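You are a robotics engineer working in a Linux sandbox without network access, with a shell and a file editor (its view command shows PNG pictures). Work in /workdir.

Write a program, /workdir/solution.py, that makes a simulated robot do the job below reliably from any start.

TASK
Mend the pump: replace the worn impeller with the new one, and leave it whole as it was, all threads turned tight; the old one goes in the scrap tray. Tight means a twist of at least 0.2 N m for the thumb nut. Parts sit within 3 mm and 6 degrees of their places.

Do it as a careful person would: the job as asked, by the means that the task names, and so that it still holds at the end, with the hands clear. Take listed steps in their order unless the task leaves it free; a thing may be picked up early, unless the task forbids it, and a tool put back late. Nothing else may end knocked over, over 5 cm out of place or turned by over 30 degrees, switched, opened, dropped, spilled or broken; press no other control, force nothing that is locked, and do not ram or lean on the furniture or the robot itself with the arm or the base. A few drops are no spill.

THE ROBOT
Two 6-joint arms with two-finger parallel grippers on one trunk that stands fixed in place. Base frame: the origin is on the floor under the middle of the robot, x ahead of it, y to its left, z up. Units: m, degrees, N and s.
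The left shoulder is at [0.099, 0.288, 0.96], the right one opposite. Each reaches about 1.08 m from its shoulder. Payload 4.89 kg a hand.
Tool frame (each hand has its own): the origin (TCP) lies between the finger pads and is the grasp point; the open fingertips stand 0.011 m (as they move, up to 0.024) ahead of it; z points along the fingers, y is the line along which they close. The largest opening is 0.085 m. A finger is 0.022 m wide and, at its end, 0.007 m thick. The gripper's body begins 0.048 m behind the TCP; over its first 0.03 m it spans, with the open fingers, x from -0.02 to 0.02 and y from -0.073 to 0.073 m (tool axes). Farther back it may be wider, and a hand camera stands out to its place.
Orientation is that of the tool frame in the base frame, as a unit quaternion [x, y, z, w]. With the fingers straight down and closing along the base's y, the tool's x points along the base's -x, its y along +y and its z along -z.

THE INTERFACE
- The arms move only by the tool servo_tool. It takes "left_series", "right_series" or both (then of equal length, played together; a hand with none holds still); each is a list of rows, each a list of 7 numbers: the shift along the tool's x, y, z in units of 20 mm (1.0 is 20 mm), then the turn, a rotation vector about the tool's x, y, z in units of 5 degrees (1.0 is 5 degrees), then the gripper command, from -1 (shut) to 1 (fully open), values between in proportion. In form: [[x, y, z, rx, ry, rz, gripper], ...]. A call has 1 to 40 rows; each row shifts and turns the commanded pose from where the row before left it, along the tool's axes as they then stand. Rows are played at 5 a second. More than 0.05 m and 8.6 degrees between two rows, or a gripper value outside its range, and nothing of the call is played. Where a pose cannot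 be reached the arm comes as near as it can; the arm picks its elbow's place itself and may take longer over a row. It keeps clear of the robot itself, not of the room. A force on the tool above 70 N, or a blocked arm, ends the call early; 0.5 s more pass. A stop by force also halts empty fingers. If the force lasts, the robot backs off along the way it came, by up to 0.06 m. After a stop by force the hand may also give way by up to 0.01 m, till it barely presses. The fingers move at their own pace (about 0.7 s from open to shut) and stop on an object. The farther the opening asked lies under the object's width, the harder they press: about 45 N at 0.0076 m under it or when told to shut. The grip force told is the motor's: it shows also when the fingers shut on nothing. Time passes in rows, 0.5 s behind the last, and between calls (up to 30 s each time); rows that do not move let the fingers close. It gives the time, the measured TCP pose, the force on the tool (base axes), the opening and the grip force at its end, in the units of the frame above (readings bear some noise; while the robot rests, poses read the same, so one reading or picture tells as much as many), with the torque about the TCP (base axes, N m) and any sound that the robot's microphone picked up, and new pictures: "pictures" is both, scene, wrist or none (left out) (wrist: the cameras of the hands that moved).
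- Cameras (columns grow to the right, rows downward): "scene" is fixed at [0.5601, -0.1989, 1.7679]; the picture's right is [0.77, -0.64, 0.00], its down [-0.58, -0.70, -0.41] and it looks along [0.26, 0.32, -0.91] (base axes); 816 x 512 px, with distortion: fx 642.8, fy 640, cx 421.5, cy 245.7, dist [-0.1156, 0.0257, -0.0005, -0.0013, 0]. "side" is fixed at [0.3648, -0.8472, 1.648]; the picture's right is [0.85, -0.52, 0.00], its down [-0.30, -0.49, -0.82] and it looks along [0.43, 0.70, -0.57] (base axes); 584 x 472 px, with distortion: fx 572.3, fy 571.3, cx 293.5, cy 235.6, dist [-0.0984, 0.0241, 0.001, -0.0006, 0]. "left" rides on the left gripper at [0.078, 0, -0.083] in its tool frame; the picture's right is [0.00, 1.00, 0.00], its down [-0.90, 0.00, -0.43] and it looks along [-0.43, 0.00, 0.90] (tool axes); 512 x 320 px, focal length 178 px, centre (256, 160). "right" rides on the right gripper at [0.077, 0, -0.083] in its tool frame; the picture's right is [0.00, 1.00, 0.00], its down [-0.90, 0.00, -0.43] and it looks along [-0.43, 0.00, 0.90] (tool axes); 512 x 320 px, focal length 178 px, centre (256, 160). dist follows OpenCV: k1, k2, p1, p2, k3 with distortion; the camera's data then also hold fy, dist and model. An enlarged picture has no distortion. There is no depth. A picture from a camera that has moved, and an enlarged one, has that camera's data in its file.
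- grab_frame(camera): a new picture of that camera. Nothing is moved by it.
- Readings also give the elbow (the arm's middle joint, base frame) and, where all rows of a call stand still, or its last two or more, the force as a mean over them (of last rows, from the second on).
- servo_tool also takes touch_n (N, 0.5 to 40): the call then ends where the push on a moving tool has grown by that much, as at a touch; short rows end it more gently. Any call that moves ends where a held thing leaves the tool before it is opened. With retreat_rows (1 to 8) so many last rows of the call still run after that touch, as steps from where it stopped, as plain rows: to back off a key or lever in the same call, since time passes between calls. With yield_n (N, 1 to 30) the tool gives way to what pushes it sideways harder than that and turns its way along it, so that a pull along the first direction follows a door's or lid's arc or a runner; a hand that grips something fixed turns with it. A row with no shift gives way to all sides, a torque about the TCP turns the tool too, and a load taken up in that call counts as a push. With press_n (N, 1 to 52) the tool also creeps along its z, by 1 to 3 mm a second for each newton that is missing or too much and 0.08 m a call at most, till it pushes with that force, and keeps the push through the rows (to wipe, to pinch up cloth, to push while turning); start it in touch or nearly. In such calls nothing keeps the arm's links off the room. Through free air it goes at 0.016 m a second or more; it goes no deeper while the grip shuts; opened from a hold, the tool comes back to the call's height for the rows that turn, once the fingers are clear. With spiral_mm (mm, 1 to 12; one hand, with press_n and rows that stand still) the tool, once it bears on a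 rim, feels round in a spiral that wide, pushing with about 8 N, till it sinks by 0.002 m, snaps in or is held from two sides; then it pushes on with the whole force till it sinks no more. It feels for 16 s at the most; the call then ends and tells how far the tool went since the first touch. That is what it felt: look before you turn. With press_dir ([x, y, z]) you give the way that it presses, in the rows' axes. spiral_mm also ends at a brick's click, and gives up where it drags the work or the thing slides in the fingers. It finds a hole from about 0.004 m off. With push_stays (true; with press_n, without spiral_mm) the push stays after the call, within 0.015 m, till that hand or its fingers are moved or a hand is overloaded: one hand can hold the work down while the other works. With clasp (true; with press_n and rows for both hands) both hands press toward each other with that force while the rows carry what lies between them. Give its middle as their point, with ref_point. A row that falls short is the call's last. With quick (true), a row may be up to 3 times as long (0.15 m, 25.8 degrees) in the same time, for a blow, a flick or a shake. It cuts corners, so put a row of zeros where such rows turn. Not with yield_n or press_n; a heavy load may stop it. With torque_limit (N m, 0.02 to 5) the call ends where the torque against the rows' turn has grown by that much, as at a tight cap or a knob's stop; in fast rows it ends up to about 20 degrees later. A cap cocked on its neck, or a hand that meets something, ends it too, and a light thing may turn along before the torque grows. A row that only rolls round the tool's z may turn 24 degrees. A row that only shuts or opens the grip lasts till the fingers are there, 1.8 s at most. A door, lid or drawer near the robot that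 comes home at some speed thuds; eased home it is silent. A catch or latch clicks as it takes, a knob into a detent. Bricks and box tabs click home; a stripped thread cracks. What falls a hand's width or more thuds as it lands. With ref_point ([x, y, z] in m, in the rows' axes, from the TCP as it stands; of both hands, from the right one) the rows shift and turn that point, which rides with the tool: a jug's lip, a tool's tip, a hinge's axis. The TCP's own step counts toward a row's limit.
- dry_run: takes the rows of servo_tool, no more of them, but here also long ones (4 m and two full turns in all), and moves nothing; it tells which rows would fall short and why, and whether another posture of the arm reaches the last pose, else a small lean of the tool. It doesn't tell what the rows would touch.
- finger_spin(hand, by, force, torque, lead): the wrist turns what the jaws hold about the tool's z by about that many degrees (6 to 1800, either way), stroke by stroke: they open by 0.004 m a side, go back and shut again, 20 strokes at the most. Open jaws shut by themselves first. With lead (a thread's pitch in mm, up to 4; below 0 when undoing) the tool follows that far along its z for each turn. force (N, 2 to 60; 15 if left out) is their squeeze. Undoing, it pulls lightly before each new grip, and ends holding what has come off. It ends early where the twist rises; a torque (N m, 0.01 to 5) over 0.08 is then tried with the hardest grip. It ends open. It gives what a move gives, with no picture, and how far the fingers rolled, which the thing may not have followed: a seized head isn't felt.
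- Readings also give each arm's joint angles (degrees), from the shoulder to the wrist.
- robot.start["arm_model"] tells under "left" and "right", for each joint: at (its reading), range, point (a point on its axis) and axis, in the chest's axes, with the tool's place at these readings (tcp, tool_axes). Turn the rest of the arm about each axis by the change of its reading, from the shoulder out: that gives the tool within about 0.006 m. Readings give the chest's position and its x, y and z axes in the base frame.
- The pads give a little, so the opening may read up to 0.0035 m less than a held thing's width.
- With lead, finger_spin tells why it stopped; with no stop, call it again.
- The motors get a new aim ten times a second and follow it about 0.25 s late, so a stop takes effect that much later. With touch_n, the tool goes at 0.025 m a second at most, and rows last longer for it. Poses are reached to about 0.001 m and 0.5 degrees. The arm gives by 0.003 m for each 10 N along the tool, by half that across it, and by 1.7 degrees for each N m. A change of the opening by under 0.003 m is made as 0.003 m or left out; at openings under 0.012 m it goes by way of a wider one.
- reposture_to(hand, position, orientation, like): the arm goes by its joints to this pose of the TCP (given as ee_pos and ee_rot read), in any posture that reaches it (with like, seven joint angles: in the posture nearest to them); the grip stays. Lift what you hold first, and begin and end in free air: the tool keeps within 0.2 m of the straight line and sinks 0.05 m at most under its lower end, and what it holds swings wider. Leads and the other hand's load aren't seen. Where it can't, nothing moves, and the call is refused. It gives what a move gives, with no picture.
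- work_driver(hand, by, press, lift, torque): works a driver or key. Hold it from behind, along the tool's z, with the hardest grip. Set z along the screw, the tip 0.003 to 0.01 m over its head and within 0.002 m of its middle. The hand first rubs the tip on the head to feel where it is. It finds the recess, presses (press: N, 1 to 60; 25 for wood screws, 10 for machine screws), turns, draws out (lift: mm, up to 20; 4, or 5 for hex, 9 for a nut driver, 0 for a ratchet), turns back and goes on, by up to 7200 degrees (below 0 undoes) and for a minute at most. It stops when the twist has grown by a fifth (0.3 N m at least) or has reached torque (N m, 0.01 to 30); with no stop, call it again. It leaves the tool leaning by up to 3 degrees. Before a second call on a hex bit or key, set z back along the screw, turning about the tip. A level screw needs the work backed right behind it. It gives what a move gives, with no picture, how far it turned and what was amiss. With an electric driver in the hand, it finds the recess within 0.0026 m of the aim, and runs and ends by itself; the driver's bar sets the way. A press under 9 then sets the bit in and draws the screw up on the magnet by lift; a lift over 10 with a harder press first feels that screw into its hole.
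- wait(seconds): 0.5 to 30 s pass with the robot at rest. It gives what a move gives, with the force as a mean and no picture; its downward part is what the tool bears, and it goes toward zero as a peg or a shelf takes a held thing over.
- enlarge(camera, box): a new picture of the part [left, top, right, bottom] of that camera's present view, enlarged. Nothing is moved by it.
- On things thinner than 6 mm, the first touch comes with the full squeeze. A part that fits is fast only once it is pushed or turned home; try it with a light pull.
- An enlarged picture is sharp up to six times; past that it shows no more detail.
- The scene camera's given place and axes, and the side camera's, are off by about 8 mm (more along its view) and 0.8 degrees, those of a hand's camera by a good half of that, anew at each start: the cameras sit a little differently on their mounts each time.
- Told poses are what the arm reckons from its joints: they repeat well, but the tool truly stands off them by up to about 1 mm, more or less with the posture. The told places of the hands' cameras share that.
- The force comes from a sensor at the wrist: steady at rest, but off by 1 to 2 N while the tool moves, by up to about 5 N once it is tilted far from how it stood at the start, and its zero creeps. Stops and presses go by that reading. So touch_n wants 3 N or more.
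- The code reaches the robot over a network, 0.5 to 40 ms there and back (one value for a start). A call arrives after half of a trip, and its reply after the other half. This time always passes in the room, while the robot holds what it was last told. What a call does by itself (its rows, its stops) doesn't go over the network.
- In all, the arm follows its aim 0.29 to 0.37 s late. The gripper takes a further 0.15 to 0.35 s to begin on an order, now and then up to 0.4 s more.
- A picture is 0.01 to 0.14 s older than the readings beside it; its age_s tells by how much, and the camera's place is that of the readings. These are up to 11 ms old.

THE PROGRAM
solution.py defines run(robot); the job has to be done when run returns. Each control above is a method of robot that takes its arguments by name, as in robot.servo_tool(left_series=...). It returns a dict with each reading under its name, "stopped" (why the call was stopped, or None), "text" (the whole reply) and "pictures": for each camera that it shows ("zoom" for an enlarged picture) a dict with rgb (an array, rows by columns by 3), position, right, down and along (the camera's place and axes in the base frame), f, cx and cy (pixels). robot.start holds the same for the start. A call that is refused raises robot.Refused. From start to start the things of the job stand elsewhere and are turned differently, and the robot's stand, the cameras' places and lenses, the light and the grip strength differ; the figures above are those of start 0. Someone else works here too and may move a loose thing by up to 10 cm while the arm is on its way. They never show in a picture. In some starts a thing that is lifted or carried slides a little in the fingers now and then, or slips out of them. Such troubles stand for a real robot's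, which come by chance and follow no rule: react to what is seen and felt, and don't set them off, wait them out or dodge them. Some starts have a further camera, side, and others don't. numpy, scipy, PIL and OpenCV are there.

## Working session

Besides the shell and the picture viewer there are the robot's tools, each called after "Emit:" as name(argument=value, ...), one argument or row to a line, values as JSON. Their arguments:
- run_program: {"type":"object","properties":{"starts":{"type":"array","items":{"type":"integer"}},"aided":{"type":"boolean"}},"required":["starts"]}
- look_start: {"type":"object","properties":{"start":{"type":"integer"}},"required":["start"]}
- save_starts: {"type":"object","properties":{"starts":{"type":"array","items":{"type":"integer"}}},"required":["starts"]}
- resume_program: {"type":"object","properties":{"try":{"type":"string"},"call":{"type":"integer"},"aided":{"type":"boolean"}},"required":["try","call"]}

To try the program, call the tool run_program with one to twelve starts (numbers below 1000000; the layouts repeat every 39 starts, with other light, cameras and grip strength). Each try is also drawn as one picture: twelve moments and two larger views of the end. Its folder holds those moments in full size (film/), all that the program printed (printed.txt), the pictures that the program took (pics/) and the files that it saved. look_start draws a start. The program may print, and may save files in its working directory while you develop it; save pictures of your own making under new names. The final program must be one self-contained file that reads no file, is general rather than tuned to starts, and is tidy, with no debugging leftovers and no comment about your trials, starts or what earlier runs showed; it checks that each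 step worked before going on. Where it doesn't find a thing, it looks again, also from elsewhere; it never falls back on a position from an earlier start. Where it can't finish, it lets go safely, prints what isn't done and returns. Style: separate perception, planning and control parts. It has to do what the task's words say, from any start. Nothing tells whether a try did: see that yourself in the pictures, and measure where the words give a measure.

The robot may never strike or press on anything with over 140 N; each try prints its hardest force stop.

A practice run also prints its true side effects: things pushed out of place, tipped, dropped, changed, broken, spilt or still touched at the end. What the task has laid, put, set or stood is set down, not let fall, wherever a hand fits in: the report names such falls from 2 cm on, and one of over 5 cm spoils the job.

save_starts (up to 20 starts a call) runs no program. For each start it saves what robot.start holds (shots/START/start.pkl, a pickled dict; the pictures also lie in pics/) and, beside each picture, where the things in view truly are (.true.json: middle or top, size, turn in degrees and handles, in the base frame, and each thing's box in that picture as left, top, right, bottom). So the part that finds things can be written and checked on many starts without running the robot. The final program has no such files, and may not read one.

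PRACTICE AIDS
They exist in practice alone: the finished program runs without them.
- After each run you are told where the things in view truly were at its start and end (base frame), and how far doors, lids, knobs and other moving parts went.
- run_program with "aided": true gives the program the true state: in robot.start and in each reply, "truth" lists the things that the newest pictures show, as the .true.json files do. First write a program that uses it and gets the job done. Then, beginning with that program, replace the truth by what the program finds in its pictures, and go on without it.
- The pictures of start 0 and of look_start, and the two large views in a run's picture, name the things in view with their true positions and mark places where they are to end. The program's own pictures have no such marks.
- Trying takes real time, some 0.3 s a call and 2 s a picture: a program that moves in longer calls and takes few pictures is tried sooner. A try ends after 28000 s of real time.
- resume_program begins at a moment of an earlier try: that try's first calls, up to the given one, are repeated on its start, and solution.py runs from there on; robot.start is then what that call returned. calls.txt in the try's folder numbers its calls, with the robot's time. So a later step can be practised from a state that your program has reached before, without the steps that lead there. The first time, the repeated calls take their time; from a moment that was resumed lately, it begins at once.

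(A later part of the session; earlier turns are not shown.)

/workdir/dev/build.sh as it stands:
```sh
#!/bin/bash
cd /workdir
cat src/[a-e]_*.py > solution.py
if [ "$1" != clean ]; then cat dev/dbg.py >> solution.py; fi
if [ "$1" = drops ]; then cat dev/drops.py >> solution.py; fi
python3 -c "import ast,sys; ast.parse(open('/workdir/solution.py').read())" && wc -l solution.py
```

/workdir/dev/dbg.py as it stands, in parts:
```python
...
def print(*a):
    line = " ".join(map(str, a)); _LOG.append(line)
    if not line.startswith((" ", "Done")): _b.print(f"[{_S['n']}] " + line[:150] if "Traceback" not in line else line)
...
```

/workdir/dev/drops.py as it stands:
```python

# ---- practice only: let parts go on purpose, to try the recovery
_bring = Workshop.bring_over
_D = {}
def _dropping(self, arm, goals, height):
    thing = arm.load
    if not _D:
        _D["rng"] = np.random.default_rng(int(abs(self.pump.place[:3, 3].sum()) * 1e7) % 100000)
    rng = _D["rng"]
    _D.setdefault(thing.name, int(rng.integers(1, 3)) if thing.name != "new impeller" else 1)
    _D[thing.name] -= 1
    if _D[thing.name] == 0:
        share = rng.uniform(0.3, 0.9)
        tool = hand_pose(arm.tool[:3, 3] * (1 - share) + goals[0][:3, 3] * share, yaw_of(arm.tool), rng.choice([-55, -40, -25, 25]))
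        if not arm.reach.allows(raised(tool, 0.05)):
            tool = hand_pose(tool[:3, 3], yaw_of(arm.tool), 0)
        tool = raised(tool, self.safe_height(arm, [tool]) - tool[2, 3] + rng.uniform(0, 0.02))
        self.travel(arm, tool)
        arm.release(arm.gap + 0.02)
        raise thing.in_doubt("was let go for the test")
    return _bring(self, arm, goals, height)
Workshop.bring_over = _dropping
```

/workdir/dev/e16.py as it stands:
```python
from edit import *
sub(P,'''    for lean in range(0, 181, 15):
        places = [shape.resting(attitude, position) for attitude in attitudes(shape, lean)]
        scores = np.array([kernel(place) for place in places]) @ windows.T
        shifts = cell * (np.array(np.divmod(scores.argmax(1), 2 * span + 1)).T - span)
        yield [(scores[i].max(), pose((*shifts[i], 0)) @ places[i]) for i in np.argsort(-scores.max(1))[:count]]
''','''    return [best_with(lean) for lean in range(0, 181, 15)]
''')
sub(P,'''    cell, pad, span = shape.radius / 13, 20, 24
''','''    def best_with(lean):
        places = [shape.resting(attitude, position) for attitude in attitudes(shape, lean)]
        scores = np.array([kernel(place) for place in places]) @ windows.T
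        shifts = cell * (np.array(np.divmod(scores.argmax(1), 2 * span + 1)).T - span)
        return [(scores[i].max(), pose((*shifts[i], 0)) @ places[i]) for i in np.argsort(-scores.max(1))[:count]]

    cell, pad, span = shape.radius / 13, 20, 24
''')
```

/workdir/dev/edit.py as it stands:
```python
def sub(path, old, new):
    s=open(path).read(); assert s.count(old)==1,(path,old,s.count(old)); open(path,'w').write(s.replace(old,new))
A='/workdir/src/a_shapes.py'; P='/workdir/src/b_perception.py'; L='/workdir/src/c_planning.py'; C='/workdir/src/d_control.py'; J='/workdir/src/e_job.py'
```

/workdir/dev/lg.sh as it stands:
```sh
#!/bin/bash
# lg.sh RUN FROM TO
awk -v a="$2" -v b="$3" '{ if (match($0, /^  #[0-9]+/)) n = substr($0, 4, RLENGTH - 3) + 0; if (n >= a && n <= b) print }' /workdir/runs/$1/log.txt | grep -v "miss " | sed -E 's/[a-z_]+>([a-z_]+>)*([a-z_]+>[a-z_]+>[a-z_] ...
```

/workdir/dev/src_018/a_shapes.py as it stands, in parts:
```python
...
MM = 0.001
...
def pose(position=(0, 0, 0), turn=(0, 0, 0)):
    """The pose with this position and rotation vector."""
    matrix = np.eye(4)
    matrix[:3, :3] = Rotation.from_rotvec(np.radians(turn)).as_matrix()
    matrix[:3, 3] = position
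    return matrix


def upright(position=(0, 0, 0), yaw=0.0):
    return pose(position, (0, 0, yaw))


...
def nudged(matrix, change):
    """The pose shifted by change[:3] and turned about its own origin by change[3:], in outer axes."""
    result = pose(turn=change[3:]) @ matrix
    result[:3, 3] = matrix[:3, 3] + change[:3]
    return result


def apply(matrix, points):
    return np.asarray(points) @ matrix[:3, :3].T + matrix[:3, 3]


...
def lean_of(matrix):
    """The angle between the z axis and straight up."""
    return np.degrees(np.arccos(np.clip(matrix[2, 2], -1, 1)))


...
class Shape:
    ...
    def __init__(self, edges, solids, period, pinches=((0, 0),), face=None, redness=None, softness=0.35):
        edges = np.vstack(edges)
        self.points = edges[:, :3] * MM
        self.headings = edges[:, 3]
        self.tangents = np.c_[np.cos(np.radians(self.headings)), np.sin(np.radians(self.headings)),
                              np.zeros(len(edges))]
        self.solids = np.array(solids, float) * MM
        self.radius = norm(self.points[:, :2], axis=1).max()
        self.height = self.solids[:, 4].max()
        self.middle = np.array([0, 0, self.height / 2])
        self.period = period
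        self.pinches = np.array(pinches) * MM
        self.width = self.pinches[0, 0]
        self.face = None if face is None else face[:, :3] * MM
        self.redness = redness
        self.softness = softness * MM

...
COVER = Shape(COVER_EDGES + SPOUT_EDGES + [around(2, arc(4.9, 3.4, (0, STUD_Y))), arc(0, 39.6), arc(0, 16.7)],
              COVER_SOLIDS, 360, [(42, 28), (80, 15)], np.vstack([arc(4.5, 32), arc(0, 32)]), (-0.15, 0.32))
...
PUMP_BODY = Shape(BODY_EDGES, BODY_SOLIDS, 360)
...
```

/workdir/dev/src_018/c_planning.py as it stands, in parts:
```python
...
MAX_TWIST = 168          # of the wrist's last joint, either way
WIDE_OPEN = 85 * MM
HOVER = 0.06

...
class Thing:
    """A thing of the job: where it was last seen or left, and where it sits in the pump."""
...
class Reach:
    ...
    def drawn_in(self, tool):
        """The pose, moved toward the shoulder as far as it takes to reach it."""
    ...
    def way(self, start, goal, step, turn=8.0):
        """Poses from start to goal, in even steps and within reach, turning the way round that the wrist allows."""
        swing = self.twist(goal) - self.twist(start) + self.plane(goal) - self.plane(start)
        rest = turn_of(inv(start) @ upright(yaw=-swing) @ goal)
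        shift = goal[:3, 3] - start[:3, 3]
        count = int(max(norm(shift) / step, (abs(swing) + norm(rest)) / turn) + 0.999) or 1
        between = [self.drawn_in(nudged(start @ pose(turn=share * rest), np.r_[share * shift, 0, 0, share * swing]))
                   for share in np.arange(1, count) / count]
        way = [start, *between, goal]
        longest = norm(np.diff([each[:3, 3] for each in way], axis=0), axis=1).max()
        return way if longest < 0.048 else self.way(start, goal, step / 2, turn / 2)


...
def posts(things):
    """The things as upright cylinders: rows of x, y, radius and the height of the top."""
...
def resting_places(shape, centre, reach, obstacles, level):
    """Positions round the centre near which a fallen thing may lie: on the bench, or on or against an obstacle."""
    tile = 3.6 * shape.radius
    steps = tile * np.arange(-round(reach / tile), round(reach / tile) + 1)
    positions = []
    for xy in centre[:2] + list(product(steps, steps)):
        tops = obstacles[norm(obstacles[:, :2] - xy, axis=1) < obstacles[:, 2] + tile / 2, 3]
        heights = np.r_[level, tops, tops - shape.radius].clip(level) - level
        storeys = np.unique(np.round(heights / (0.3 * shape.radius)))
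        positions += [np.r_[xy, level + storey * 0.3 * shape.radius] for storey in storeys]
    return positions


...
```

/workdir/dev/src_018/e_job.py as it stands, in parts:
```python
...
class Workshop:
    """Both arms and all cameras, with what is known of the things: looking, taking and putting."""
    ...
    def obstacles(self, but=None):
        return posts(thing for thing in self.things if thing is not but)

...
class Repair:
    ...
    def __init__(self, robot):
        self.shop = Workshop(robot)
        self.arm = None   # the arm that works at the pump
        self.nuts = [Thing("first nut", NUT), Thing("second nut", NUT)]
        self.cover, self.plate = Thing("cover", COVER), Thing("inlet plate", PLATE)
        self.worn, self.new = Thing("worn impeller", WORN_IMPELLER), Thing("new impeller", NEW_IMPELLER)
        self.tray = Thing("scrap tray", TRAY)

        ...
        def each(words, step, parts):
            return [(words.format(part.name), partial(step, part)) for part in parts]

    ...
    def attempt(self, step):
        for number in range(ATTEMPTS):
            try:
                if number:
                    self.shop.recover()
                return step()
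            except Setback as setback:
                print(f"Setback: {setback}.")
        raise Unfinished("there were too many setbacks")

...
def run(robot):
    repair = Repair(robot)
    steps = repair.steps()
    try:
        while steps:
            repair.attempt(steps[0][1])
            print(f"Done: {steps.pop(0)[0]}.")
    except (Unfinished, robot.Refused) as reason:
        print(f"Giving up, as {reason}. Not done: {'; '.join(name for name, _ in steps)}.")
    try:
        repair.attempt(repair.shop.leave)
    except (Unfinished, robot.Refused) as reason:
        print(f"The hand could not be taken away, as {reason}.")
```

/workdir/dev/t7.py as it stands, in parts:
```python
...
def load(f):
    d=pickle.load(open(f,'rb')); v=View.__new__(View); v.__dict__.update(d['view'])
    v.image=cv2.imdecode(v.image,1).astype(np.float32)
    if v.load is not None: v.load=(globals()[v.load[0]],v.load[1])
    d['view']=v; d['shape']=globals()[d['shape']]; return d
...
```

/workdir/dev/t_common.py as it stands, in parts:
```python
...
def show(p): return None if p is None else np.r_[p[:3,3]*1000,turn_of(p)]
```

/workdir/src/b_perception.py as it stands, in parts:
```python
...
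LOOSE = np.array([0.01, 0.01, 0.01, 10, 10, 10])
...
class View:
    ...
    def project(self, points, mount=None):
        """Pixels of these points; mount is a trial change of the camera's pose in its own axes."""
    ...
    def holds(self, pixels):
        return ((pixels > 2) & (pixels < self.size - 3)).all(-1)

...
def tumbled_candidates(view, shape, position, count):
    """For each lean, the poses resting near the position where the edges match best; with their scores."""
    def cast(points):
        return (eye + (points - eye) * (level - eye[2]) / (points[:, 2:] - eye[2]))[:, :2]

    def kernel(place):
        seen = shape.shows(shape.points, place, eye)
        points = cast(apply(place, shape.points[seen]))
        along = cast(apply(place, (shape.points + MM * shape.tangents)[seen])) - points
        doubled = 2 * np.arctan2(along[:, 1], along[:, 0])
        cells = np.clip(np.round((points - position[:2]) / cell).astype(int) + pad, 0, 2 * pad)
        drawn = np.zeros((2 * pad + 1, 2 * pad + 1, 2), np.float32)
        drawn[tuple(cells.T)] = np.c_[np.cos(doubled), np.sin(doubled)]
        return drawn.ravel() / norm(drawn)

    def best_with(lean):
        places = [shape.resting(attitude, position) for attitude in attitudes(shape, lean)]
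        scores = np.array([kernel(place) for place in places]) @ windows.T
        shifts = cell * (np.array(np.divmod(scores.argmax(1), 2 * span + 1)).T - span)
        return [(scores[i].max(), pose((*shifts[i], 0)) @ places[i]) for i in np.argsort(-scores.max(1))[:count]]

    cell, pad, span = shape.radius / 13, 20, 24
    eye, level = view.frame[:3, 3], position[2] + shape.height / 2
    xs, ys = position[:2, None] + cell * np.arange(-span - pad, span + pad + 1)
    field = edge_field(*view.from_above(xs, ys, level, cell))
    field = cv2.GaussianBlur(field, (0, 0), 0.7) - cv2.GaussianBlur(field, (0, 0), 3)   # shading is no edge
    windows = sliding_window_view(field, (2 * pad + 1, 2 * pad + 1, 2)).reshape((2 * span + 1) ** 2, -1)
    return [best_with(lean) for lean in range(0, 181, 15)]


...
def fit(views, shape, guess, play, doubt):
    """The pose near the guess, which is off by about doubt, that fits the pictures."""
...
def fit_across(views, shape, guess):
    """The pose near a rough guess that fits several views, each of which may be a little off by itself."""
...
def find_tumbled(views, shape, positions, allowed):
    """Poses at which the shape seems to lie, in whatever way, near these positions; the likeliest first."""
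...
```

View /workdir/dev/m.png

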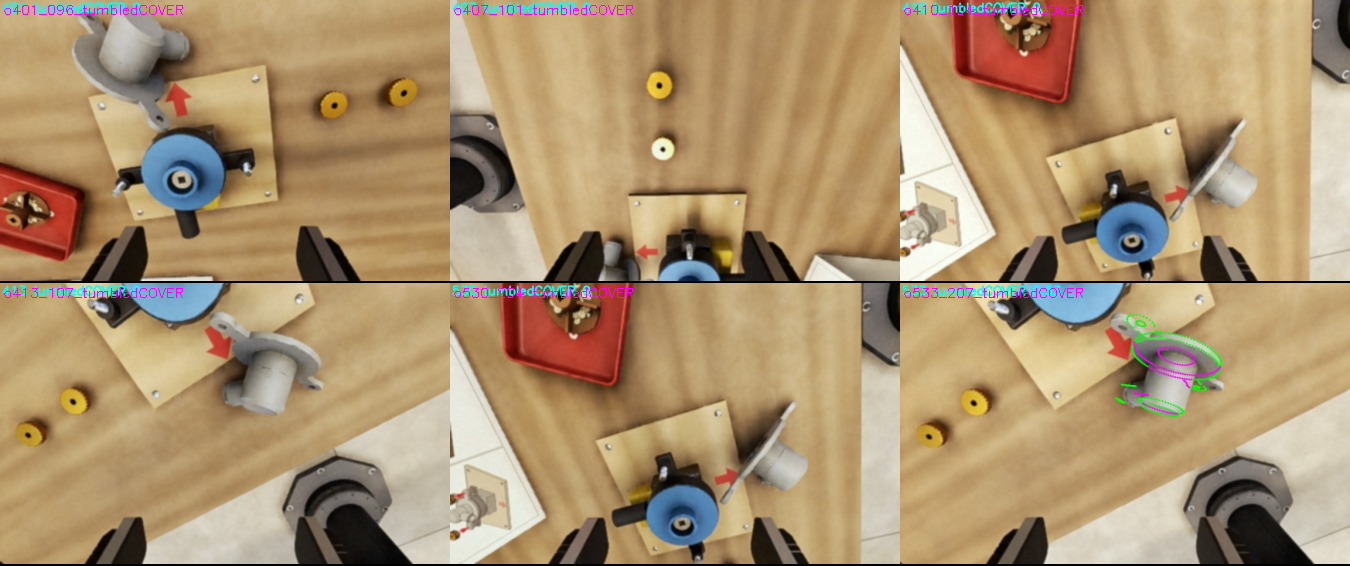

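```bash
cd /workdir/dev; export OMP_NUM_THREADS=1 OPENBLAS_NUM_THREADS=1; ./lg.sh 018_start43 530 560 200 | grep -v "  #[0-9]* t" | head -20; cat > t24.py <<'EOF'
from t7 import *
R='/workdir/runs/018_start43/'
true=load(sorted(glob.glob(R+'v54*_tumbled_COVER.pkl'))[0])['result']
print(show(true),lean_of(true))
for f in sorted(glob.glob(R+'v4[01]*_tumbled_COVER.pkl')):
    d=load(f); v=d['view']
    ft=fit([v],COVER,true,LOOSE/5,2*MM)
    pos=d['more'][0]
    near=sorted(pos,key=lambda p:norm(p[:2]-apply(true,COVER.middle)[:2]))[:3]
    out=[]
    for p in near:
        if not v.holds(v.project(p)): out.append('out'); continue
        c=tumbled_candidates(v,COVER,p,3)
        allc=[(s,q) for l in c for s,q in l]
        best=min(allc,key=lambda e:norm(apply(e[1],COVER.points)-apply(true,COVER.points),axis=1).mean())
        out.append(((p*1000).round().tolist(),round(float(best[0]),2),round(float(max(s for s,q in allc)),2),round(1000*norm(apply(best[1],COVER.points)-apply(true,COVER.points),axis=1).mean(),1)))
    print(f[-28:],'share at truth',round(ft.share,2),out)
EOF
python3 t24.py
```

```text
  #530 enlarge {'camera': 'left', 'box': [87, 22, 414, 226]} seek>sightings>view
    find COVER guess [870.1 150.1 724.6   0.    0.   15.1] -> None share 0.00 (1.5s)
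    find COVER guess [885.  110.1 795.6   0.   -0.    0.2] -> None share 0.00 (1.2s)
    tumbled COVER 17 places -> None share [0] (12.5s)
  #532 grab_frame {'camera': 'left'} seek>sightings>view
  #533 enlarge {'camera': 'left', 'box': [99, 29, 413, 225]} seek>sightings>view
    find COVER guess [870.1 150.1 724.6   0.    0.   15.1] -> None share 0.00 (1.4s)
    find COVER guess [885.  110.1 795.6   0.   -0.    0.2] -> None share 0.00 (1.1s)
    tumbled COVER 19 places -> (([772.8,  89. , 771.5]), 'lean', 70, [-0.62, 0.71, 0.34]) share [0.53] (13.0s)
  #537 enlarge {'camera': 'left', 'box': [0, 7, 500, 320]} seek>inspect>view
  #540 enlarge {'camera': 'left', 'box': [56, 46, 462, 300]} seek>inspect>view
    tumbled COVER 4 places -> (([772.4,  89. , 771.1]), 'lean', 70, [-0.62, 0.71, 0.34]) share [0.76, 0.7] (18.7s)
The cover lies tilted by 70 degrees.
  #544 enlarge {'camera': 'left', 'box': [147, 97, 362, 230]} approach>retrieve>view
    retrieve COVER [-1.   0.3 -0.5 -0.3  0.2  0.2] share 0.89
  #547 enlarge {'camera': 'left', 'box': [108, 116, 399, 298]} retrieve>grasp>view
    grasp COVER [-0.  -0.1  0.2  0.1  0.1  0.1] share 0.87
  #553 enlarge {'camera': 'left', 'box': [105, 113, 403, 299]} check_hold>view_of_load>view
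      truth pump cover [0.76, 0.428, 0.802] yaw -75.0 tilt 1 foot [0.776, 0.828]
    held COVER at [-21.    0.   50.3] change [-1.3 -0.1  1.   0.   1.1 -0.1] share 0.87 (4.2s)
[787.95  71.43 762.72 -12.33 -74.44 -67.64] 70.32831713276833
3/v401_096_tumbled_COVER.pkl share at truth 0.77 [([870.0, 150.0, 725.0], 2.92, 4.08, np.float64(53.7)), ([870.0, 150.0, 746.0], 2.59, 3.99, np.float64(76.6)), ([870.0, 150.0, 788.0], 2.78, 3.93, np.float64(110.0))]
3/v407_101_tumbled_COVER.pkl share at truth 0.48 ['out', 'out', 'out']
3/v410_104_tumbled_COVER.pkl share at truth 0.69 [([870.0, 30.0, 725.0], 2.79, 3.57, np.float64(41.8)), ([870.0, 30.0, 746.0], 3.16, 3.56, np.float64(35.0)), ([870.0, 30.0, 788.0], 2.58, 3.91, np.float64(72.0))]
3/v413_107_tumbled_COVER.pkl share at truth 0.75 [([750.0, 150.0, 725.0], 2.82, 3.16, np.float64(11.5)), ([750.0, 150.0, 746.0], 2.73, 2.73, np.float64(22.5)), ([750.0, 150.0, 788.0], 2.21, 2.92, np.float64(63.2))]
3/v416_110_tumbled_COVER.pkl share at truth 0.0 ['out', 'out', 'out']
```

```bash
cd /workdir/dev; export OMP_NUM_THREADS=1 OPENBLAS_NUM_THREADS=1; cat > e17.py <<'EOF'
from edit import *
sub(P,'''    cell, pad, span = shape.radius / 13, 20, 24
''','''    cell, pad = shape.radius / 13, 20
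    span = int(shape.tile / 2 / cell) + 1
''')
sub(A,'''        self.height = self.solids[:, 4].max()
''','''        self.tile = min(3.6 * self.radius, 0.1)   # the width of a patch over which it looks much the same
        self.height = self.solids[:, 4].max()
''')
sub(L,'''    tile = 3.6 * shape.radius
    steps = tile * np.arange(-round(reach / tile), round(reach / tile) + 1)
''','''    steps = shape.tile * np.arange(-round(reach / shape.tile), round(reach / shape.tile) + 1)
''')
sub(L,'''< obstacles[:, 2] + tile / 2, 3]''','''< obstacles[:, 2] + shape.tile / 2, 3]''')
EOF
python3 e17.py; cat > t24.py <<'EOF'
from t7 import *
import resource
R='/workdir/runs/018_start43/'
true=load(sorted(glob.glob(R+'v54*_tumbled_COVER.pkl'))[0])['result']
obst=posts([Thing('p',PUMP_BODY,upright((.885,.110,.7246)))])
for f in sorted(glob.glob(R+'v4[01]*_tumbled_COVER.pkl'))[:4]:
    d=load(f); v=d['view']; c=np.array(d['more'][0]); c=np.r_[(c[:,:2].min(0)+c[:,:2].max(0))/2,.7246]
    pos=resting_places(COVER,c,0.22,obst,.7246); t=time.process_time()
    ps=list(islice(find_tumbled([v],COVER,pos,lambda p:True),3))
    print(f[-28:],len(pos),[((apply(p,COVER.middle)*1000).round().tolist(),round(lean_of(p))) for p in ps],round(time.process_time()-t),resource.getrusage(0).ru_maxrss//1000,'MB',flush=True)
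EOF
python3 t24.py
```

```text
3/v401_096_tumbled_COVER.pkl 33 [] 47 109 MB
3/v407_101_tumbled_COVER.pkl 33 [] 45 114 MB
3/v410_104_tumbled_COVER.pkl 32 [] 44 114 MB
3/v413_107_tumbled_COVER.pkl 33 [] 37 114 MB
```

```bash
cd /workdir/dev; export OMP_NUM_THREADS=1 OPENBLAS_NUM_THREADS=1; cat > t25.py <<'EOF'
from t7 import *
R='/workdir/runs/018_start43/'
true=load(sorted(glob.glob(R+'v54*_tumbled_COVER.pkl'))[0])['result']
obst=posts([Thing('p',PUMP_BODY,upright((.885,.110,.7246)))])
err=lambda q:round(float(1000*norm(apply(q,COVER.points)-apply(true,COVER.points),axis=1).mean()),1)
for f in [sorted(glob.glob(R+'v4[01]*_tumbled_COVER.pkl'))[i] for i in (0,2,3)]:
    d=load(f); v=d['view']; c=np.array(d['more'][0]); c=np.r_[(c[:,:2].min(0)+c[:,:2].max(0))/2,.7246]
    pos=resting_places(COVER,c,0.22,obst,.7246); 
    near=sorted(pos,key=lambda p:norm(p[:2]-apply(true,COVER.middle)[:2]))[:2]
    for p in near:
        cands=tumbled_candidates(v,COVER,p,3)
        print(f[-28:],p,[[(round(float(s),1),err(q)) for s,q in l] for l in cands[4:7]])
        s,q=min((e for l in cands for e in l),key=lambda e:err(e[1])); ft=fit_across([v],COVER,q); print('   best',round(lean_of(q)),err(q),'->',err(ft.place),ft.share)
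EOF
python3 t25.py
```

```text
3/v401_096_tumbled_COVER.pkl [0.77 0.05 0.72] [[(2.3, 37.9), (2.3, 56.5), (2.3, 69.5)], [(2.6, 40.9), (2.3, 68.3), (2.3, 72.1)], [(2.4, 12.2), (2.2, 20.7), (2.2, 45.6)]]
   best 90 12.2 -> 12.9 0.30293159609120524
3/v401_096_tumbled_COVER.pkl [0.77 0.15 0.72] [[(2.0, 68.8), (2.0, 74.4), (2.0, 83.7)], [(2.1, 69.1), (2.1, 73.9), (2.0, 72.8)], [(2.2, 95.5), (2.1, 92.9), (2.0, 77.7)]]
   best 105 44.0 -> 44.1 0.2265625
3/v410_104_tumbled_COVER.pkl [0.77 0.13 0.72] [[(3.0, 74.5), (2.9, 19.4), (2.8, 72.6)], [(2.5, 74.8), (2.4, 15.6), (2.4, 85.2)], [(2.6, 67.6), (2.6, 62.2), (2.5, 57.2)]]
   best 75 15.6 -> 15.4 0.546242774566474
3/v410_104_tumbled_COVER.pkl [0.77 0.03 0.72] [[(2.3, 40.6), (2.2, 71.5), (2.2, 55.3)], [(2.7, 68.2), (2.7, 71.6), (2.7, 58.2)], [(2.6, 71.8), (2.5, 71.7), (2.2, 61.9)]]
   best 15 34.8 -> 35.9 0.2471590909090909
3/v413_107_tumbled_COVER.pkl [0.75 0.05 0.72] [[(2.4, 56.0), (2.2, 75.1), (2.2, 77.1)], [(3.0, 72.6), (2.8, 10.8), (2.7, 15.1)], [(2.6, 69.0), (2.6, 74.7), (2.5, 73.9)]]
   best 75 10.8 -> 8.8 0.36809815950920244
3/v413_107_tumbled_COVER.pkl [0.75 0.15 0.72] [[(2.6, 63.0), (2.4, 55.3), (2.4, 61.9)], [(2.4, 79.5), (2.3, 76.2), (2.2, 72.8)], [(2.0, 77.7), (2.0, 73.7), (2.0, 70.3)]]
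   best 15 45.7 -> 46.4 0.26586102719033233
```

```bash
cd /workdir; cp dev/src_018/*.py src/; cd dev; python3 e16.py; cd ..; dev/build.sh
```

```text
1803 solution.py
```

Emit:
run_program(
  starts=[78,80,81,82,83,85,86,87,88,90,91,92],
  aided=true,
)

```text
start 78: the program ran to its end; ended at 783 s after 409 calls; force stops 0; side effects: none; picture: runs/019_start78/film.png
truly, at the start (base frame, m): new impeller middle [0.679, 0.171, 0.739], turned 104.0 degrees; pump cover middle [0.829, 0.16, 0.821], turned -90.0 degrees; thumb nut middle [0.835, 0.22, 0.809], turned -90.0 degrees; thumb nut middle [0.835, 0.1, 0.809], turned -90.0 degrees; scrap tray top [0.873, -0.06, 0.729], turned -121.0 degrees; scrap tray middle [0.873, -0.06, 0.737], turned -121.0 degrees
truly, at the end (base frame, m): new impeller middle [0.835, 0.16, 0.791], turned 90.0 degrees; pump cover middle [0.829, 0.159, 0.821], turned -90.0 degrees; thumb nut middle [0.835, 0.22, 0.81], turned -22.0 degrees; thumb nut middle [0.835, 0.1, 0.809], turned 173.0 degrees; worn impeller middle [0.873, -0.061, 0.743], turned -165.0 degrees; scrap tray top [0.873, -0.06, 0.729], turned -121.0 degrees
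[409] sim 783.2 real 1364 calls 409

start 80: the program ran to its end; ended at 858 s after 453 calls; force stops 0; side effects: none; picture: runs/019_start80/film.png
truly, at the start (base frame, m): new impeller middle [0.815, -0.114, 0.739], turned -163.0 degrees; pump cover middle [0.829, 0.16, 0.821], turned -90.0 degrees; thumb nut middle [0.835, 0.22, 0.809], turned -90.0 degrees; thumb nut middle [0.835, 0.1, 0.809], turned -90.0 degrees; scrap tray top [0.855, -0.28, 0.729], turned -90.0 degrees; scrap tray middle [0.855, -0.28, 0.737], turned -90.0 degrees
truly, at the end (base frame, m): new impeller middle [0.835, 0.159, 0.791], turned -180.0 degrees; inlet plate middle [0.835, 0.16, 0.799], turned -90.0 degrees; pump cover middle [0.829, 0.159, 0.821], turned -90.0 degrees; thumb nut middle [0.835, 0.22, 0.81], turned -54.0 degrees; thumb nut middle [0.835, 0.1, 0.809], turned 152.0 degrees; worn impeller middle [0.853, -0.28, 0.743], turned -101.0 degrees; scrap tray top [0.855, -0.28, 0.729], turned -90.0 degrees
[140] Setback: something is in the way of the cover.
[152] Looking for the inlet plate.
[263] Looking for the inlet plate.
[453] sim 857.6 real 1515 calls 453

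start 81: the program ran to its end; ended at 746 s after 399 calls; force stops 0; side effects: none; picture: runs/019_start81/film.png
truly, at the start (base frame, m): new impeller middle [0.83, 0.022, 0.739], turned -2.0 degrees; pump cover middle [0.829, 0.26, 0.821], turned -90.0 degrees; thumb nut middle [0.835, 0.32, 0.809], turned -90.0 degrees; thumb nut middle [0.835, 0.2, 0.809], turned -90.0 degrees; scrap tray top [0.855, -0.18, 0.729], turned -90.0 degrees; scrap tray middle [0.855, -0.18, 0.737], turned -90.0 degrees
truly, at the end (base frame, m): new impeller middle [0.835, 0.26, 0.791], turned 0.0 degrees; pump cover middle [0.829, 0.259, 0.821], turned -90.0 degrees; thumb nut middle [0.835, 0.32, 0.81], turned -10.0 degrees; thumb nut middle [0.835, 0.2, 0.809], turned 143.0 degrees; worn impeller middle [0.856, -0.18, 0.743], turned -75.0 degrees; scrap tray top [0.855, -0.18, 0.729], turned -90.0 degrees
[399] sim 746.4 real 1327 calls 399

start 82: the program ran to its end; ended at 776 s after 413 calls; force stops 0; side effects: none; picture: runs/019_start82/film.png
truly, at the start (base frame, m): new impeller middle [0.781, -0.168, 0.739], turned -7.0 degrees; inlet plate middle [0.885, 0.11, 0.799], turned -90.0 degrees; pump cover middle [0.879, 0.11, 0.821], turned -90.0 degrees; thumb nut middle [0.885, 0.17, 0.809], turned -90.0 degrees; thumb nut middle [0.885, 0.05, 0.809], turned -90.0 degrees; scrap tray top [0.926, -0.117, 0.729], turned 58.0 degrees
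truly, at the end (base frame, m): new impeller middle [0.885, 0.11, 0.791], turned 0.0 degrees; inlet plate middle [0.886, 0.11, 0.799], turned -90.0 degrees; pump cover middle [0.879, 0.109, 0.821], turned -90.0 degrees; thumb nut middle [0.885, 0.17, 0.81], turned -20.0 degrees; thumb nut middle [0.885, 0.05, 0.809], turned 168.0 degrees; worn impeller middle [0.926, -0.117, 0.743], turned -165.0 degrees; scrap tray top [0.926, -0.117, 0.729], turned 58.0 degrees
[413] sim 775.5 real 1372 calls 413

start 83: the program ran to its end; ended at 819 s after 419 calls; force stops 0; side effects: none; picture: runs/019_start83/film.png
truly, at the start (base frame, m): new impeller middle [0.792, 0.242, 0.739], turned 39.0 degrees; pump cover middle [0.829, 0.11, 0.821], turned -90.0 degrees; thumb nut middle [0.835, 0.17, 0.809], turned -90.0 degrees; thumb nut middle [0.835, 0.05, 0.809], turned -90.0 degrees; scrap tray top [0.884, -0.11, 0.729], turned -40.0 degrees
truly, at the end (base frame, m): new impeller middle [0.835, 0.109, 0.791], turned 91.0 degrees; pump cover middle [0.829, 0.109, 0.821], turned -90.0 degrees; thumb nut middle [0.835, 0.17, 0.81], turned -7.0 degrees; thumb nut middle [0.835, 0.05, 0.809], turned 158.0 degrees; worn impeller middle [0.884, -0.109, 0.743], turned -155.0 degrees; scrap tray top [0.884, -0.11, 0.729], turned -40.0 degrees
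[189] Setback: the worn impeller is not seen between the fingers.
[191] Looking for the worn impeller.
[419] sim 819.2 real 1442 calls 419

start 85: the program ran to its end; ended at 770 s after 418 calls; force stops 0; side effects: none; picture: runs/019_start85/film.png
truly, at the start (base frame, m): new impeller middle [0.676, -0.071, 0.739], turned 173.0 degrees; pump cover middle [0.829, 0.16, 0.821], turned -90.0 degrees; thumb nut middle [0.835, 0.22, 0.809], turned -90.0 degrees; thumb nut middle [0.835, 0.1, 0.809], turned -90.0 degrees; scrap tray top [0.855, -0.28, 0.729], turned -90.0 degrees
truly, at the end (base frame, m): new impeller middle [0.835, 0.16, 0.791], turned -180.0 degrees; pump cover middle [0.829, 0.159, 0.821], turned -90.0 degrees; thumb nut middle [0.835, 0.22, 0.81], turned -27.0 degrees; thumb nut middle [0.835, 0.1, 0.809], turned 171.0 degrees; worn impeller middle [0.856, -0.279, 0.743], turned -90.0 degrees; scrap tray top [0.855, -0.28, 0.729], turned -90.0 degrees
[72] Setback: the first nut slipped out of the fingers.
[74] Looking for the first nut.
[83] The first nut lies tilted by 42 degrees.
[418] sim 769.6 real 1351 calls 418

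start 86: the program ran to its end; ended at 776 s after 407 calls; force stops 0; side effects: none; picture: runs/019_start86/film.png
truly, at the start (base frame, m): new impeller middle [0.897, 0.068, 0.739], turned -133.0 degrees; pump cover middle [0.879, 0.21, 0.821], turned -90.0 degrees; thumb nut middle [0.885, 0.27, 0.809], turned -90.0 degrees; thumb nut middle [0.885, 0.15, 0.809], turned -90.0 degrees; scrap tray top [0.905, -0.23, 0.729], turned -90.0 degrees
truly, at the end (base frame, m): new impeller middle [0.885, 0.21, 0.791], turned -90.0 degrees; inlet plate middle [0.885, 0.21, 0.799], turned -90.0 degrees; pump cover middle [0.879, 0.209, 0.821], turned -91.0 degrees; thumb nut middle [0.885, 0.27, 0.81], turned -4.0 degrees; thumb nut middle [0.885, 0.15, 0.809], turned 165.0 degrees; worn impeller middle [0.905, -0.23, 0.743], turned 180.0 degrees; scrap tray top [0.905, -0.23, 0.729], turned -90.0 degrees
[69] Setback: the first nut slipped out of the fingers.
[71] Looking for the first nut.
[407] sim 775.8 real 1358 calls 407

start 87: the program ran to its end; ended at 802 s after 426 calls; force stops 0; side effects: none; picture: runs/019_start87/film.png
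truly, at the start (base frame, m): new impeller middle [0.897, 0.02, 0.739], turned -52.0 degrees; pump cover middle [0.879, 0.26, 0.821], turned -90.0 degrees; thumb nut middle [0.885, 0.32, 0.809], turned -90.0 degrees; thumb nut middle [0.885, 0.2, 0.809], turned -90.0 degrees; scrap tray top [0.905, -0.18, 0.729], turned -90.0 degrees
truly, at the end (base frame, m): new impeller middle [0.885, 0.26, 0.791], turned 0.0 degrees; pump cover middle [0.879, 0.259, 0.821], turned -90.0 degrees; thumb nut middle [0.885, 0.32, 0.81], turned -20.0 degrees; thumb nut middle [0.885, 0.2, 0.809], turned 149.0 degrees; worn impeller middle [0.907, -0.18, 0.743], turned -90.0 degrees; scrap tray top [0.905, -0.18, 0.729], turned -90.0 degrees
[207] Setback: the new impeller is not seen between the fingers.
[209] Looking for the new impeller.
[426] sim 801.7 real 1426 calls 426

start 88: the program ran to its end; ended at 860 s after 446 calls; force stops 0; side effects: none; picture: runs/019_start88/film.png
truly, at the start (base frame, m): new impeller middle [0.888, -0.019, 0.739], turned 14.0 degrees; pump cover middle [0.879, 0.11, 0.821], turned -90.0 degrees; thumb nut middle [0.885, 0.17, 0.809], turned -90.0 degrees; thumb nut middle [0.885, 0.05, 0.809], turned -90.0 degrees; scrap tray top [0.803, -0.24, 0.729], turned -107.0 degrees; scrap tray middle [0.803, -0.24, 0.737], turned -107.0 degrees
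truly, at the end (base frame, m): new impeller middle [0.885, 0.11, 0.791], turned -90.0 degrees; inlet plate middle [0.885, 0.11, 0.799], turned -75.0 degrees; pump cover middle [0.879, 0.109, 0.821], turned -90.0 degrees; thumb nut middle [0.885, 0.17, 0.81], turned -15.0 degrees; thumb nut middle [0.885, 0.05, 0.809], turned 173.0 degrees; worn impeller middle [0.802, -0.24, 0.743], turned -180.0 degrees; scrap tray top [0.803, -0.24, 0.729], turned -107.0 degrees
[247] Setback: the inlet plate is not seen between the fingers.
[249] Looking for the inlet plate.
[446] sim 860.0 real 1568 calls 446

start 90: the program ran to its end; ended at 768 s after 415 calls; force stops 0; side effects: none; picture: runs/019_start90/film.png
truly, at the start (base frame, m): new impeller middle [0.945, -0.057, 0.739], turned 136.0 degrees; pump cover middle [0.829, 0.06, 0.821], turned -90.0 degrees; thumb nut middle [0.835, 0.12, 0.809], turned -90.0 degrees; thumb nut middle [0.835, 0.0, 0.809], turned -90.0 degrees; scrap tray top [0.83, -0.286, 0.729], turned 155.0 degrees
truly, at the end (base frame, m): new impeller middle [0.835, 0.059, 0.791], turned 180.0 degrees; pump cover middle [0.829, 0.059, 0.821], turned -90.0 degrees; thumb nut middle [0.835, 0.12, 0.81], turned -1.0 degrees; thumb nut middle [0.835, 0.0, 0.809], turned 165.0 degrees; worn impeller middle [0.829, -0.288, 0.743], turned -180.0 degrees; scrap tray top [0.83, -0.286, 0.729], turned 155.0 degrees
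[415] sim 768.4 real 1364 calls 415

start 91: the program ran to its end; ended at 785 s after 406 calls; force stops 0; side effects: none; picture: runs/019_start91/film.png
truly, at the start (base frame, m): new impeller middle [0.74, 0.031, 0.739], turned 6.0 degrees; pump cover middle [0.829, 0.16, 0.821], turned -90.0 degrees; thumb nut middle [0.835, 0.22, 0.809], turned -90.0 degrees; thumb nut middle [0.835, 0.1, 0.809], turned -90.0 degrees; scrap tray top [0.907, -0.057, 0.729], turned 126.0 degrees
truly, at the end (base frame, m): new impeller middle [0.835, 0.16, 0.791], turned 90.0 degrees; pump cover middle [0.829, 0.159, 0.821], turned -90.0 degrees; thumb nut middle [0.835, 0.22, 0.81], turned -13.0 degrees; thumb nut middle [0.835, 0.1, 0.809], turned 164.0 degrees; worn impeller middle [0.907, -0.057, 0.743], turned -75.0 degrees; scrap tray top [0.907, -0.057, 0.729], turned 126.0 degrees
[406] sim 785.2 real 1385 calls 406

start 92: the program ran to its end; ended at 768 s after 406 calls; force stops 0; side effects: none; picture: runs/019_start92/film.png
truly, at the start (base frame, m): new impeller middle [0.797, -0.003, 0.739], turned -95.0 degrees; pump cover middle [0.829, 0.16, 0.821], turned -90.0 degrees; thumb nut middle [0.835, 0.22, 0.809], turned -90.0 degrees; thumb nut middle [0.835, 0.1, 0.809], turned -90.0 degrees; scrap tray top [0.855, -0.28, 0.729], turned -90.0 degrees
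truly, at the end (base frame, m): new impeller middle [0.835, 0.16, 0.791], turned -90.0 degrees; inlet plate middle [0.835, 0.16, 0.799], turned -90.0 degrees; pump cover middle [0.829, 0.159, 0.821], turned -90.0 degrees; thumb nut middle [0.835, 0.22, 0.81], turned -15.0 degrees; thumb nut middle [0.835, 0.1, 0.809], turned 165.0 degrees; worn impeller middle [0.855, -0.282, 0.743], turned -90.0 degrees; scrap tray top [0.855, -0.28, 0.729], turned -90.0 degrees
[136] Setback: the cover slipped out of the fingers.
[138] Looking for the cover.
[406] sim 768.0 real 1402 calls 406
```

```bash
cd /workdir; dev/lg.sh 019_start80 128 166 200 | head -70; echo ...; dev/lg.sh 019_start80 258 268 200 | grep -v "  #[0-9]* t"
```

```text
  #128 t278 l 8r  p[834.2 159.7 906.6] yaw-0.1 lean179.7 j7 9 gap58.5 F[-0.3  0.4  0.2] Tz-0.010 hover>travel>move
  #129 enlarge {'camera': 'left', 'box': [155, 97, 354, 222]} approach>sight>view
    find COVER guess [835.  159.8 795.5   0.    0.    0. ] -> [834.8 159.4 795.6  -0.    0.    0.2] share 0.73 (1.4s)
  #130 t281 l 4r  p[834.8 159.9 873.6] yaw-0.1 lean179.6 j7 9 gap58.5 F[-0.6  0.6  0.2] Tz0.010 reach_down>settle>move
  #131 t283 l 7r {'touch_n': 5.0} p[834.7 160.  846.5] yaw0.2 lean179.8 j7 9 gap58.5 F[-0.4  0.9  0. ] Tz0.020 grasp>reach_down>feel
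  #132 enlarge {'camera': 'left', 'box': [132, 120, 374, 271]} take>grasp>view
    grasp COVER [-0.5  0.2  0.8 -0.   0.5 -0.1] share 0.63
  #133 t286 l 1r  p[834.8 160.1 846.7] yaw0.1 lean179.9 j7 9 gap42.0 F[0.1 1.2 0.5] Tz-0.050 grasp>shut_on>set_fingers
  #134 t288 l 5r {'touch_n': 15} p[834.2 160.7 871. ] yaw0.3 lean179.8 j7 9 gap42.0 F[-0.3  0.5 -0.7] Tz-0.010 grasp>lift>feel
  #135 t289 l 2r  p[834.5 161.7 884.1] yaw0.3 lean179.8 j7 9 gap42.0 F[-0.6  0.4 -1. ] Tz-0.020 bring_over>travel>move
  #136 t292 l 10r  p[924.3 400.7 884.3] yaw15.1 lean179.8 j7 8 gap42.0 F[ 0.3  0.6 -0.5] Tz0.010 bring_over>travel>move
  #137 t293 l 3r  p[924.4 400.6 830.8] yaw15.1 lean179.7 j7 7 gap42.0 F[0.  0.9 0.2] Tz0.010 bring_over>travel>move
  #138 enlarge {'camera': 'left', 'box': [129, 117, 378, 273]} check_hold>view_of_load>view
      truth inlet plate [0.927, 0.407, 0.738] yaw -73.0 tilt 1 foot [0.725, 0.751]
      truth pump cover [0.918, 0.399, 0.805] yaw -75.0 tilt 0 foot [0.78, 0.83]
    held COVER at [ 0.   0.  51.1] change [ 0.   0.2 -0.7  0.1  0.   0.3] share 0.77 (5.3s)
  #139 t299 l 2r  p[925.1 399.6 829.8] yaw15.1 lean179.7 j7 8 gap42.0 F[-0.5 -0.1 -0.2] Tz0.030 put_aside>set_down>move
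  #140 t302 l 18r {'touch_n': 5.0} p[925.1 399.6 800.8] yaw15.1 lean179.8 j7 8 gap42.0 F[-0.3  0.3  1.5] Tz0.010 put_aside>set_down>feel STOP row 10 (left hand): touch; the commanded pose now lies on 
Setback: something is in the way of the cover.
  #141 t303 l 3r  p[924.9 399.6 830.9] yaw15.1 lean179.7 j7 8 gap42.0 F[-0.6  0.9 -0.5] Tz-0.020 recover>back_off>move
  #142 t306 l 9r  p[715.  489.2 829.7] yaw15.1 lean179.7 j7 -3 gap42.0 F[ 0.2  0.2 -0.4] Tz-0.010 bring_over>travel>move
  #143 enlarge {'camera': 'left', 'box': [128, 117, 378, 274]} check_hold>view_of_load>view
      truth pump cover [0.709, 0.487, 0.804] yaw -75.0 tilt 0 foot [0.779, 0.829]
    held COVER at [ 0.1  0.2 50.4] change [-0.1 -0.   0.1 -0.   0.  -0.1] share 0.75 (5.8s)
  #144 t313 l 2r  p[715.2 490.2 830.4] yaw15.1 lean179.7 j7 -3 gap42.0 F[ 0.3  0.1 -0.3] Tz0.000 put_aside>set_down>move
  #145 t317 l 18r {'touch_n': 5.0} p[715.5 490.1 775.8] yaw15.1 lean179.7 j7 -3 gap42.0 F[-0.1  0.   0.9] Tz0.030 put_aside>set_down>feel STOP row 17 (left hand): touch; the commanded pose now lies on
  #146 t318 l 1r  p[714.5 490.1 775.7] yaw15.1 lean179.7 j7 -3 gap58.5 F[0.  0.1 0.3] Tz0.010 set_down>release>set_fingers
  #147 t320 l 5r  p[713.8 490.  835.5] yaw15.1 lean179.8 j7 -3 gap58.5 F[0.2 0.9 0.1] Tz-0.010 set_down>back_off>move
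  #148 enlarge {'camera': 'left', 'box': [154, 98, 353, 222]} set_down>sight>view
      truth pump cover [0.709, 0.489, 0.75] yaw -75.0 tilt 0 foot [0.725, 0.775]
    find COVER guess [715.  490.  724.5   0.    0.   14.9] -> [715.  490.3 724.6  -0.    0.   15. ] share 0.77 (1.5s)
Done: take off the cover.
  #149 t322 l 1r  p[713.7 490.1 835.6] yaw15.1 lean179.8 j7 -3 gap46.5 F[-0.1  0.6 -0.2] Tz-0.010 approach>hover>set_fingers
  #150 t324 l 2r  p[713.7 490.1 855.2] yaw15.1 lean179.8 j7 -3 gap46.5 F[ 0.   0.  -0.1] Tz0.000 hover>travel>move
  #151 t326 l 10r  p[834.9 159.3 880.9] yaw-14.9 lean179.6 j7 -6 gap46.5 F[-0.6  1.  -0.4] Tz0.010 hover>travel>move
  #152 enlarge {'camera': 'left', 'box': [177, 105, 331, 201]} approach>sight>view
      truth worn impeller [0.835, 0.16, 0.791] yaw -90.0 tilt 0 foot [0.777, 0.805]
    find PLATE guess [835.  159.8 786.5   0.    0.    0. ] -> None share 0.00 (0.1s)
    find PLATE guess [835.  159.8 786.5   0.    0.    0. ] -> None share 0.00 (0.1s)
Looking for the inlet plate.
  #153 t328 l 3r  p[834.9 159.6 933.6] yaw-9.2 lean179.7 j7 -0 gap46.5 F[ 0.8 -0.1 -0.2] Tz-0.010 sightings>travel>move
  #154 grab_frame {'camera': 'left'} seek>sightings>view
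      truth inlet plate [0.926, 0.406, 0.737] yaw -73.0 tilt 0 foot [0.725, 0.75]
  #155 enlarge {'camera': 'left', 'box': [115, 38, 396, 214]} seek>sightings>view
    find PLATE guess [835.  159.8 724.5   0.    0.    0. ] -> [927.  408.2 724.3   0.   -0.    0. ] share 0.90 (0.5s)
  #156 t330 l 1r  p[834.8 159.6 933.7] yaw-9.2 lean179.7 j7 0 gap85.2 F[0.3 0.9 0.7] Tz-0.010 seek>inspect>set_fingers
  #157 t333 l 9r  p[926.8 409.1 844.5] yaw48.2 lean179.8 j7 40 gap85.2 F[-0.1  0.5  0.6] Tz0.000 inspect>travel>move
  #158 t334 l 3r  p[926.7 408.2 788.9] yaw48.0 lean179.9 j7 40 gap85.2 F[-0.3  0.5  0.7] Tz0.010 inspect>travel>move
  #159 enlarge {'camera': 'left', 'box': [108, 75, 398, 256]} seek>inspect>view
  #160 t337 l 11r  p[926.8 408.3 789.1] yaw-32.0 lean179.7 j7 -40 gap85.2 F[-0.2  0.2  0.7] Tz0.010 inspect>travel>move
  #161 enlarge {'camera': 'left', 'box': [108, 75, 398, 256]} seek>inspect>view
    tumbled PLATE 1 places -> (([926.2, 406.3, 737.9]), 'lean', 0, [0.0, -0.0, 1.0]) share [0.88, 0.87] (5.9s)
  #162 t344 l 1r  p[926.8 408.2 789.1] yaw-32.0 lean179.8 j7 -40 gap46.5 F[-0.3  0.2  0.4] Tz0.010 approach>hover>set_fingers
  #163 t345 l 2r  p[926.7 408.3 799.7] yaw-32.0 lean179.7 j7 -40 gap46.5 F[ 0.1  0.3 -0.3] Tz0.000 hover>travel>move
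  #164 t347 l 7r  p[926.7 407.  819.9] yaw15.1 lean179.7 j7 7 gap46.5 F[-0.4  0.7  0.3] Tz-0.010 hover>travel>move
  #165 enlarge {'camera': 'left', 'box': [176, 104, 330, 200]} approach>sight>view
    find PLATE guess [926.1 406.3 724.5   0.    0.   -0. ] -> [926.7 406.5 724.6   0.   -0.   -0. ] share 0.73 (0.1s)
  #166 t349 l 4r  p[926.5 406.9 779.9] yaw14.9 lean179.7 j7 7 gap46.5 F[-0.7  0.6  1. ] Tz0.000 reach_down>settle>move
...
  #261 enlarge {'camera': 'left', 'box': [178, 106, 330, 201]} approach>sight>view
      truth inlet plate [0.713, 0.352, 0.737] yaw -89.0 tilt 0 foot [0.725, 0.75]
    find PLATE guess [726.1 339.2 724.6   0.    0.  -14.6] -> [717.2 347.4 724.7  -0.   -0.  -14.6] share 0.82 (0.1s)
  #263 enlarge {'camera': 'left', 'box': [177, 104, 330, 200]} approach>sight>view
      truth inlet plate [0.688, 0.376, 0.737] yaw -89.0 tilt 0 foot [0.725, 0.75]
    find PLATE guess [717.2 347.4 724.7   0.    0.  -14.6] -> None share 0.00 (0.1s)
    find PLATE guess [717.2 347.4 724.7   0.    0.  -14.6] -> None share 0.00 (0.1s)
Looking for the inlet plate.
  #265 grab_frame {'camera': 'left'} seek>sightings>view
  #266 enlarge {'camera': 'left', 'box': [115, 38, 395, 213]} seek>sightings>view
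    find PLATE guess [717.2 347.4 724.5   0.    0.  -14.6] -> [688.2 375.9 724.    0.   -0.  -14.6] share 0.99 (0.4s)
```

```bash
cd /workdir/dev; cat > e18.py <<'EOF'
from edit import *
sub(L,'''        count = int(max(norm(shift) / step, (abs(swing) + norm(rest)) / turn) + 0.999) or 1
        between = [self.drawn_in(nudged(start @ pose(turn=share * rest), np.r_[share * shift, 0, 0, share * swing]))
                   for share in np.arange(1, count) / count]
        way = [start, *between, goal]
        longest = norm(np.diff([each[:3, 3] for each in way], axis=0), axis=1).max()
        return way if longest < 0.048 else self.way(start, goal, step / 2, turn / 2)
''','''        fewest = int(max(norm(shift) / step, (abs(swing) + norm(rest)) / turn) + 0.999) or 1
        for count in (fewest, 2 * fewest, 4 * fewest):
            between = [nudged(start @ pose(turn=share * rest), np.r_[share * shift, 0, 0, share * swing])
                       for share in np.arange(1, count) / count]
            way = [start, *map(self.drawn_in, between), goal]
            if norm(np.diff([each[:3, 3] for each in way], axis=0), axis=1).max() < LONGEST_STEP:
                break
        return way
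''')
sub(L,'''WIDE_OPEN = 85 * MM
''','''LONGEST_STEP = 48 * MM   # from one pose of a way to the next
WIDE_OPEN = 85 * MM
''')
sub(J,'''        self.shop = Workshop(robot)
''','''        self.shop, self.mishaps = Workshop(robot), (Setback, robot.Refused)
''')
sub(J,'''            except Setback as setback:
''','''            except self.mishaps as setback:
''')
sub(J,'''    except (Unfinished, robot.Refused) as reason:
        print(f"Giving up''','''    except Unfinished as reason:
        print(f"Giving up''')
sub(J,'''    except (Unfinished, robot.Refused) as reason:
        print(f"The hand''','''    except Unfinished as reason:
        print(f"The hand''')
EOF
python3 e18.py; cd ..; python3 dev/names.py | grep -v "unused local"; cp -r src dev/src_020; dev/build.sh drops
```

```text
unused run
1828 solution.py
```

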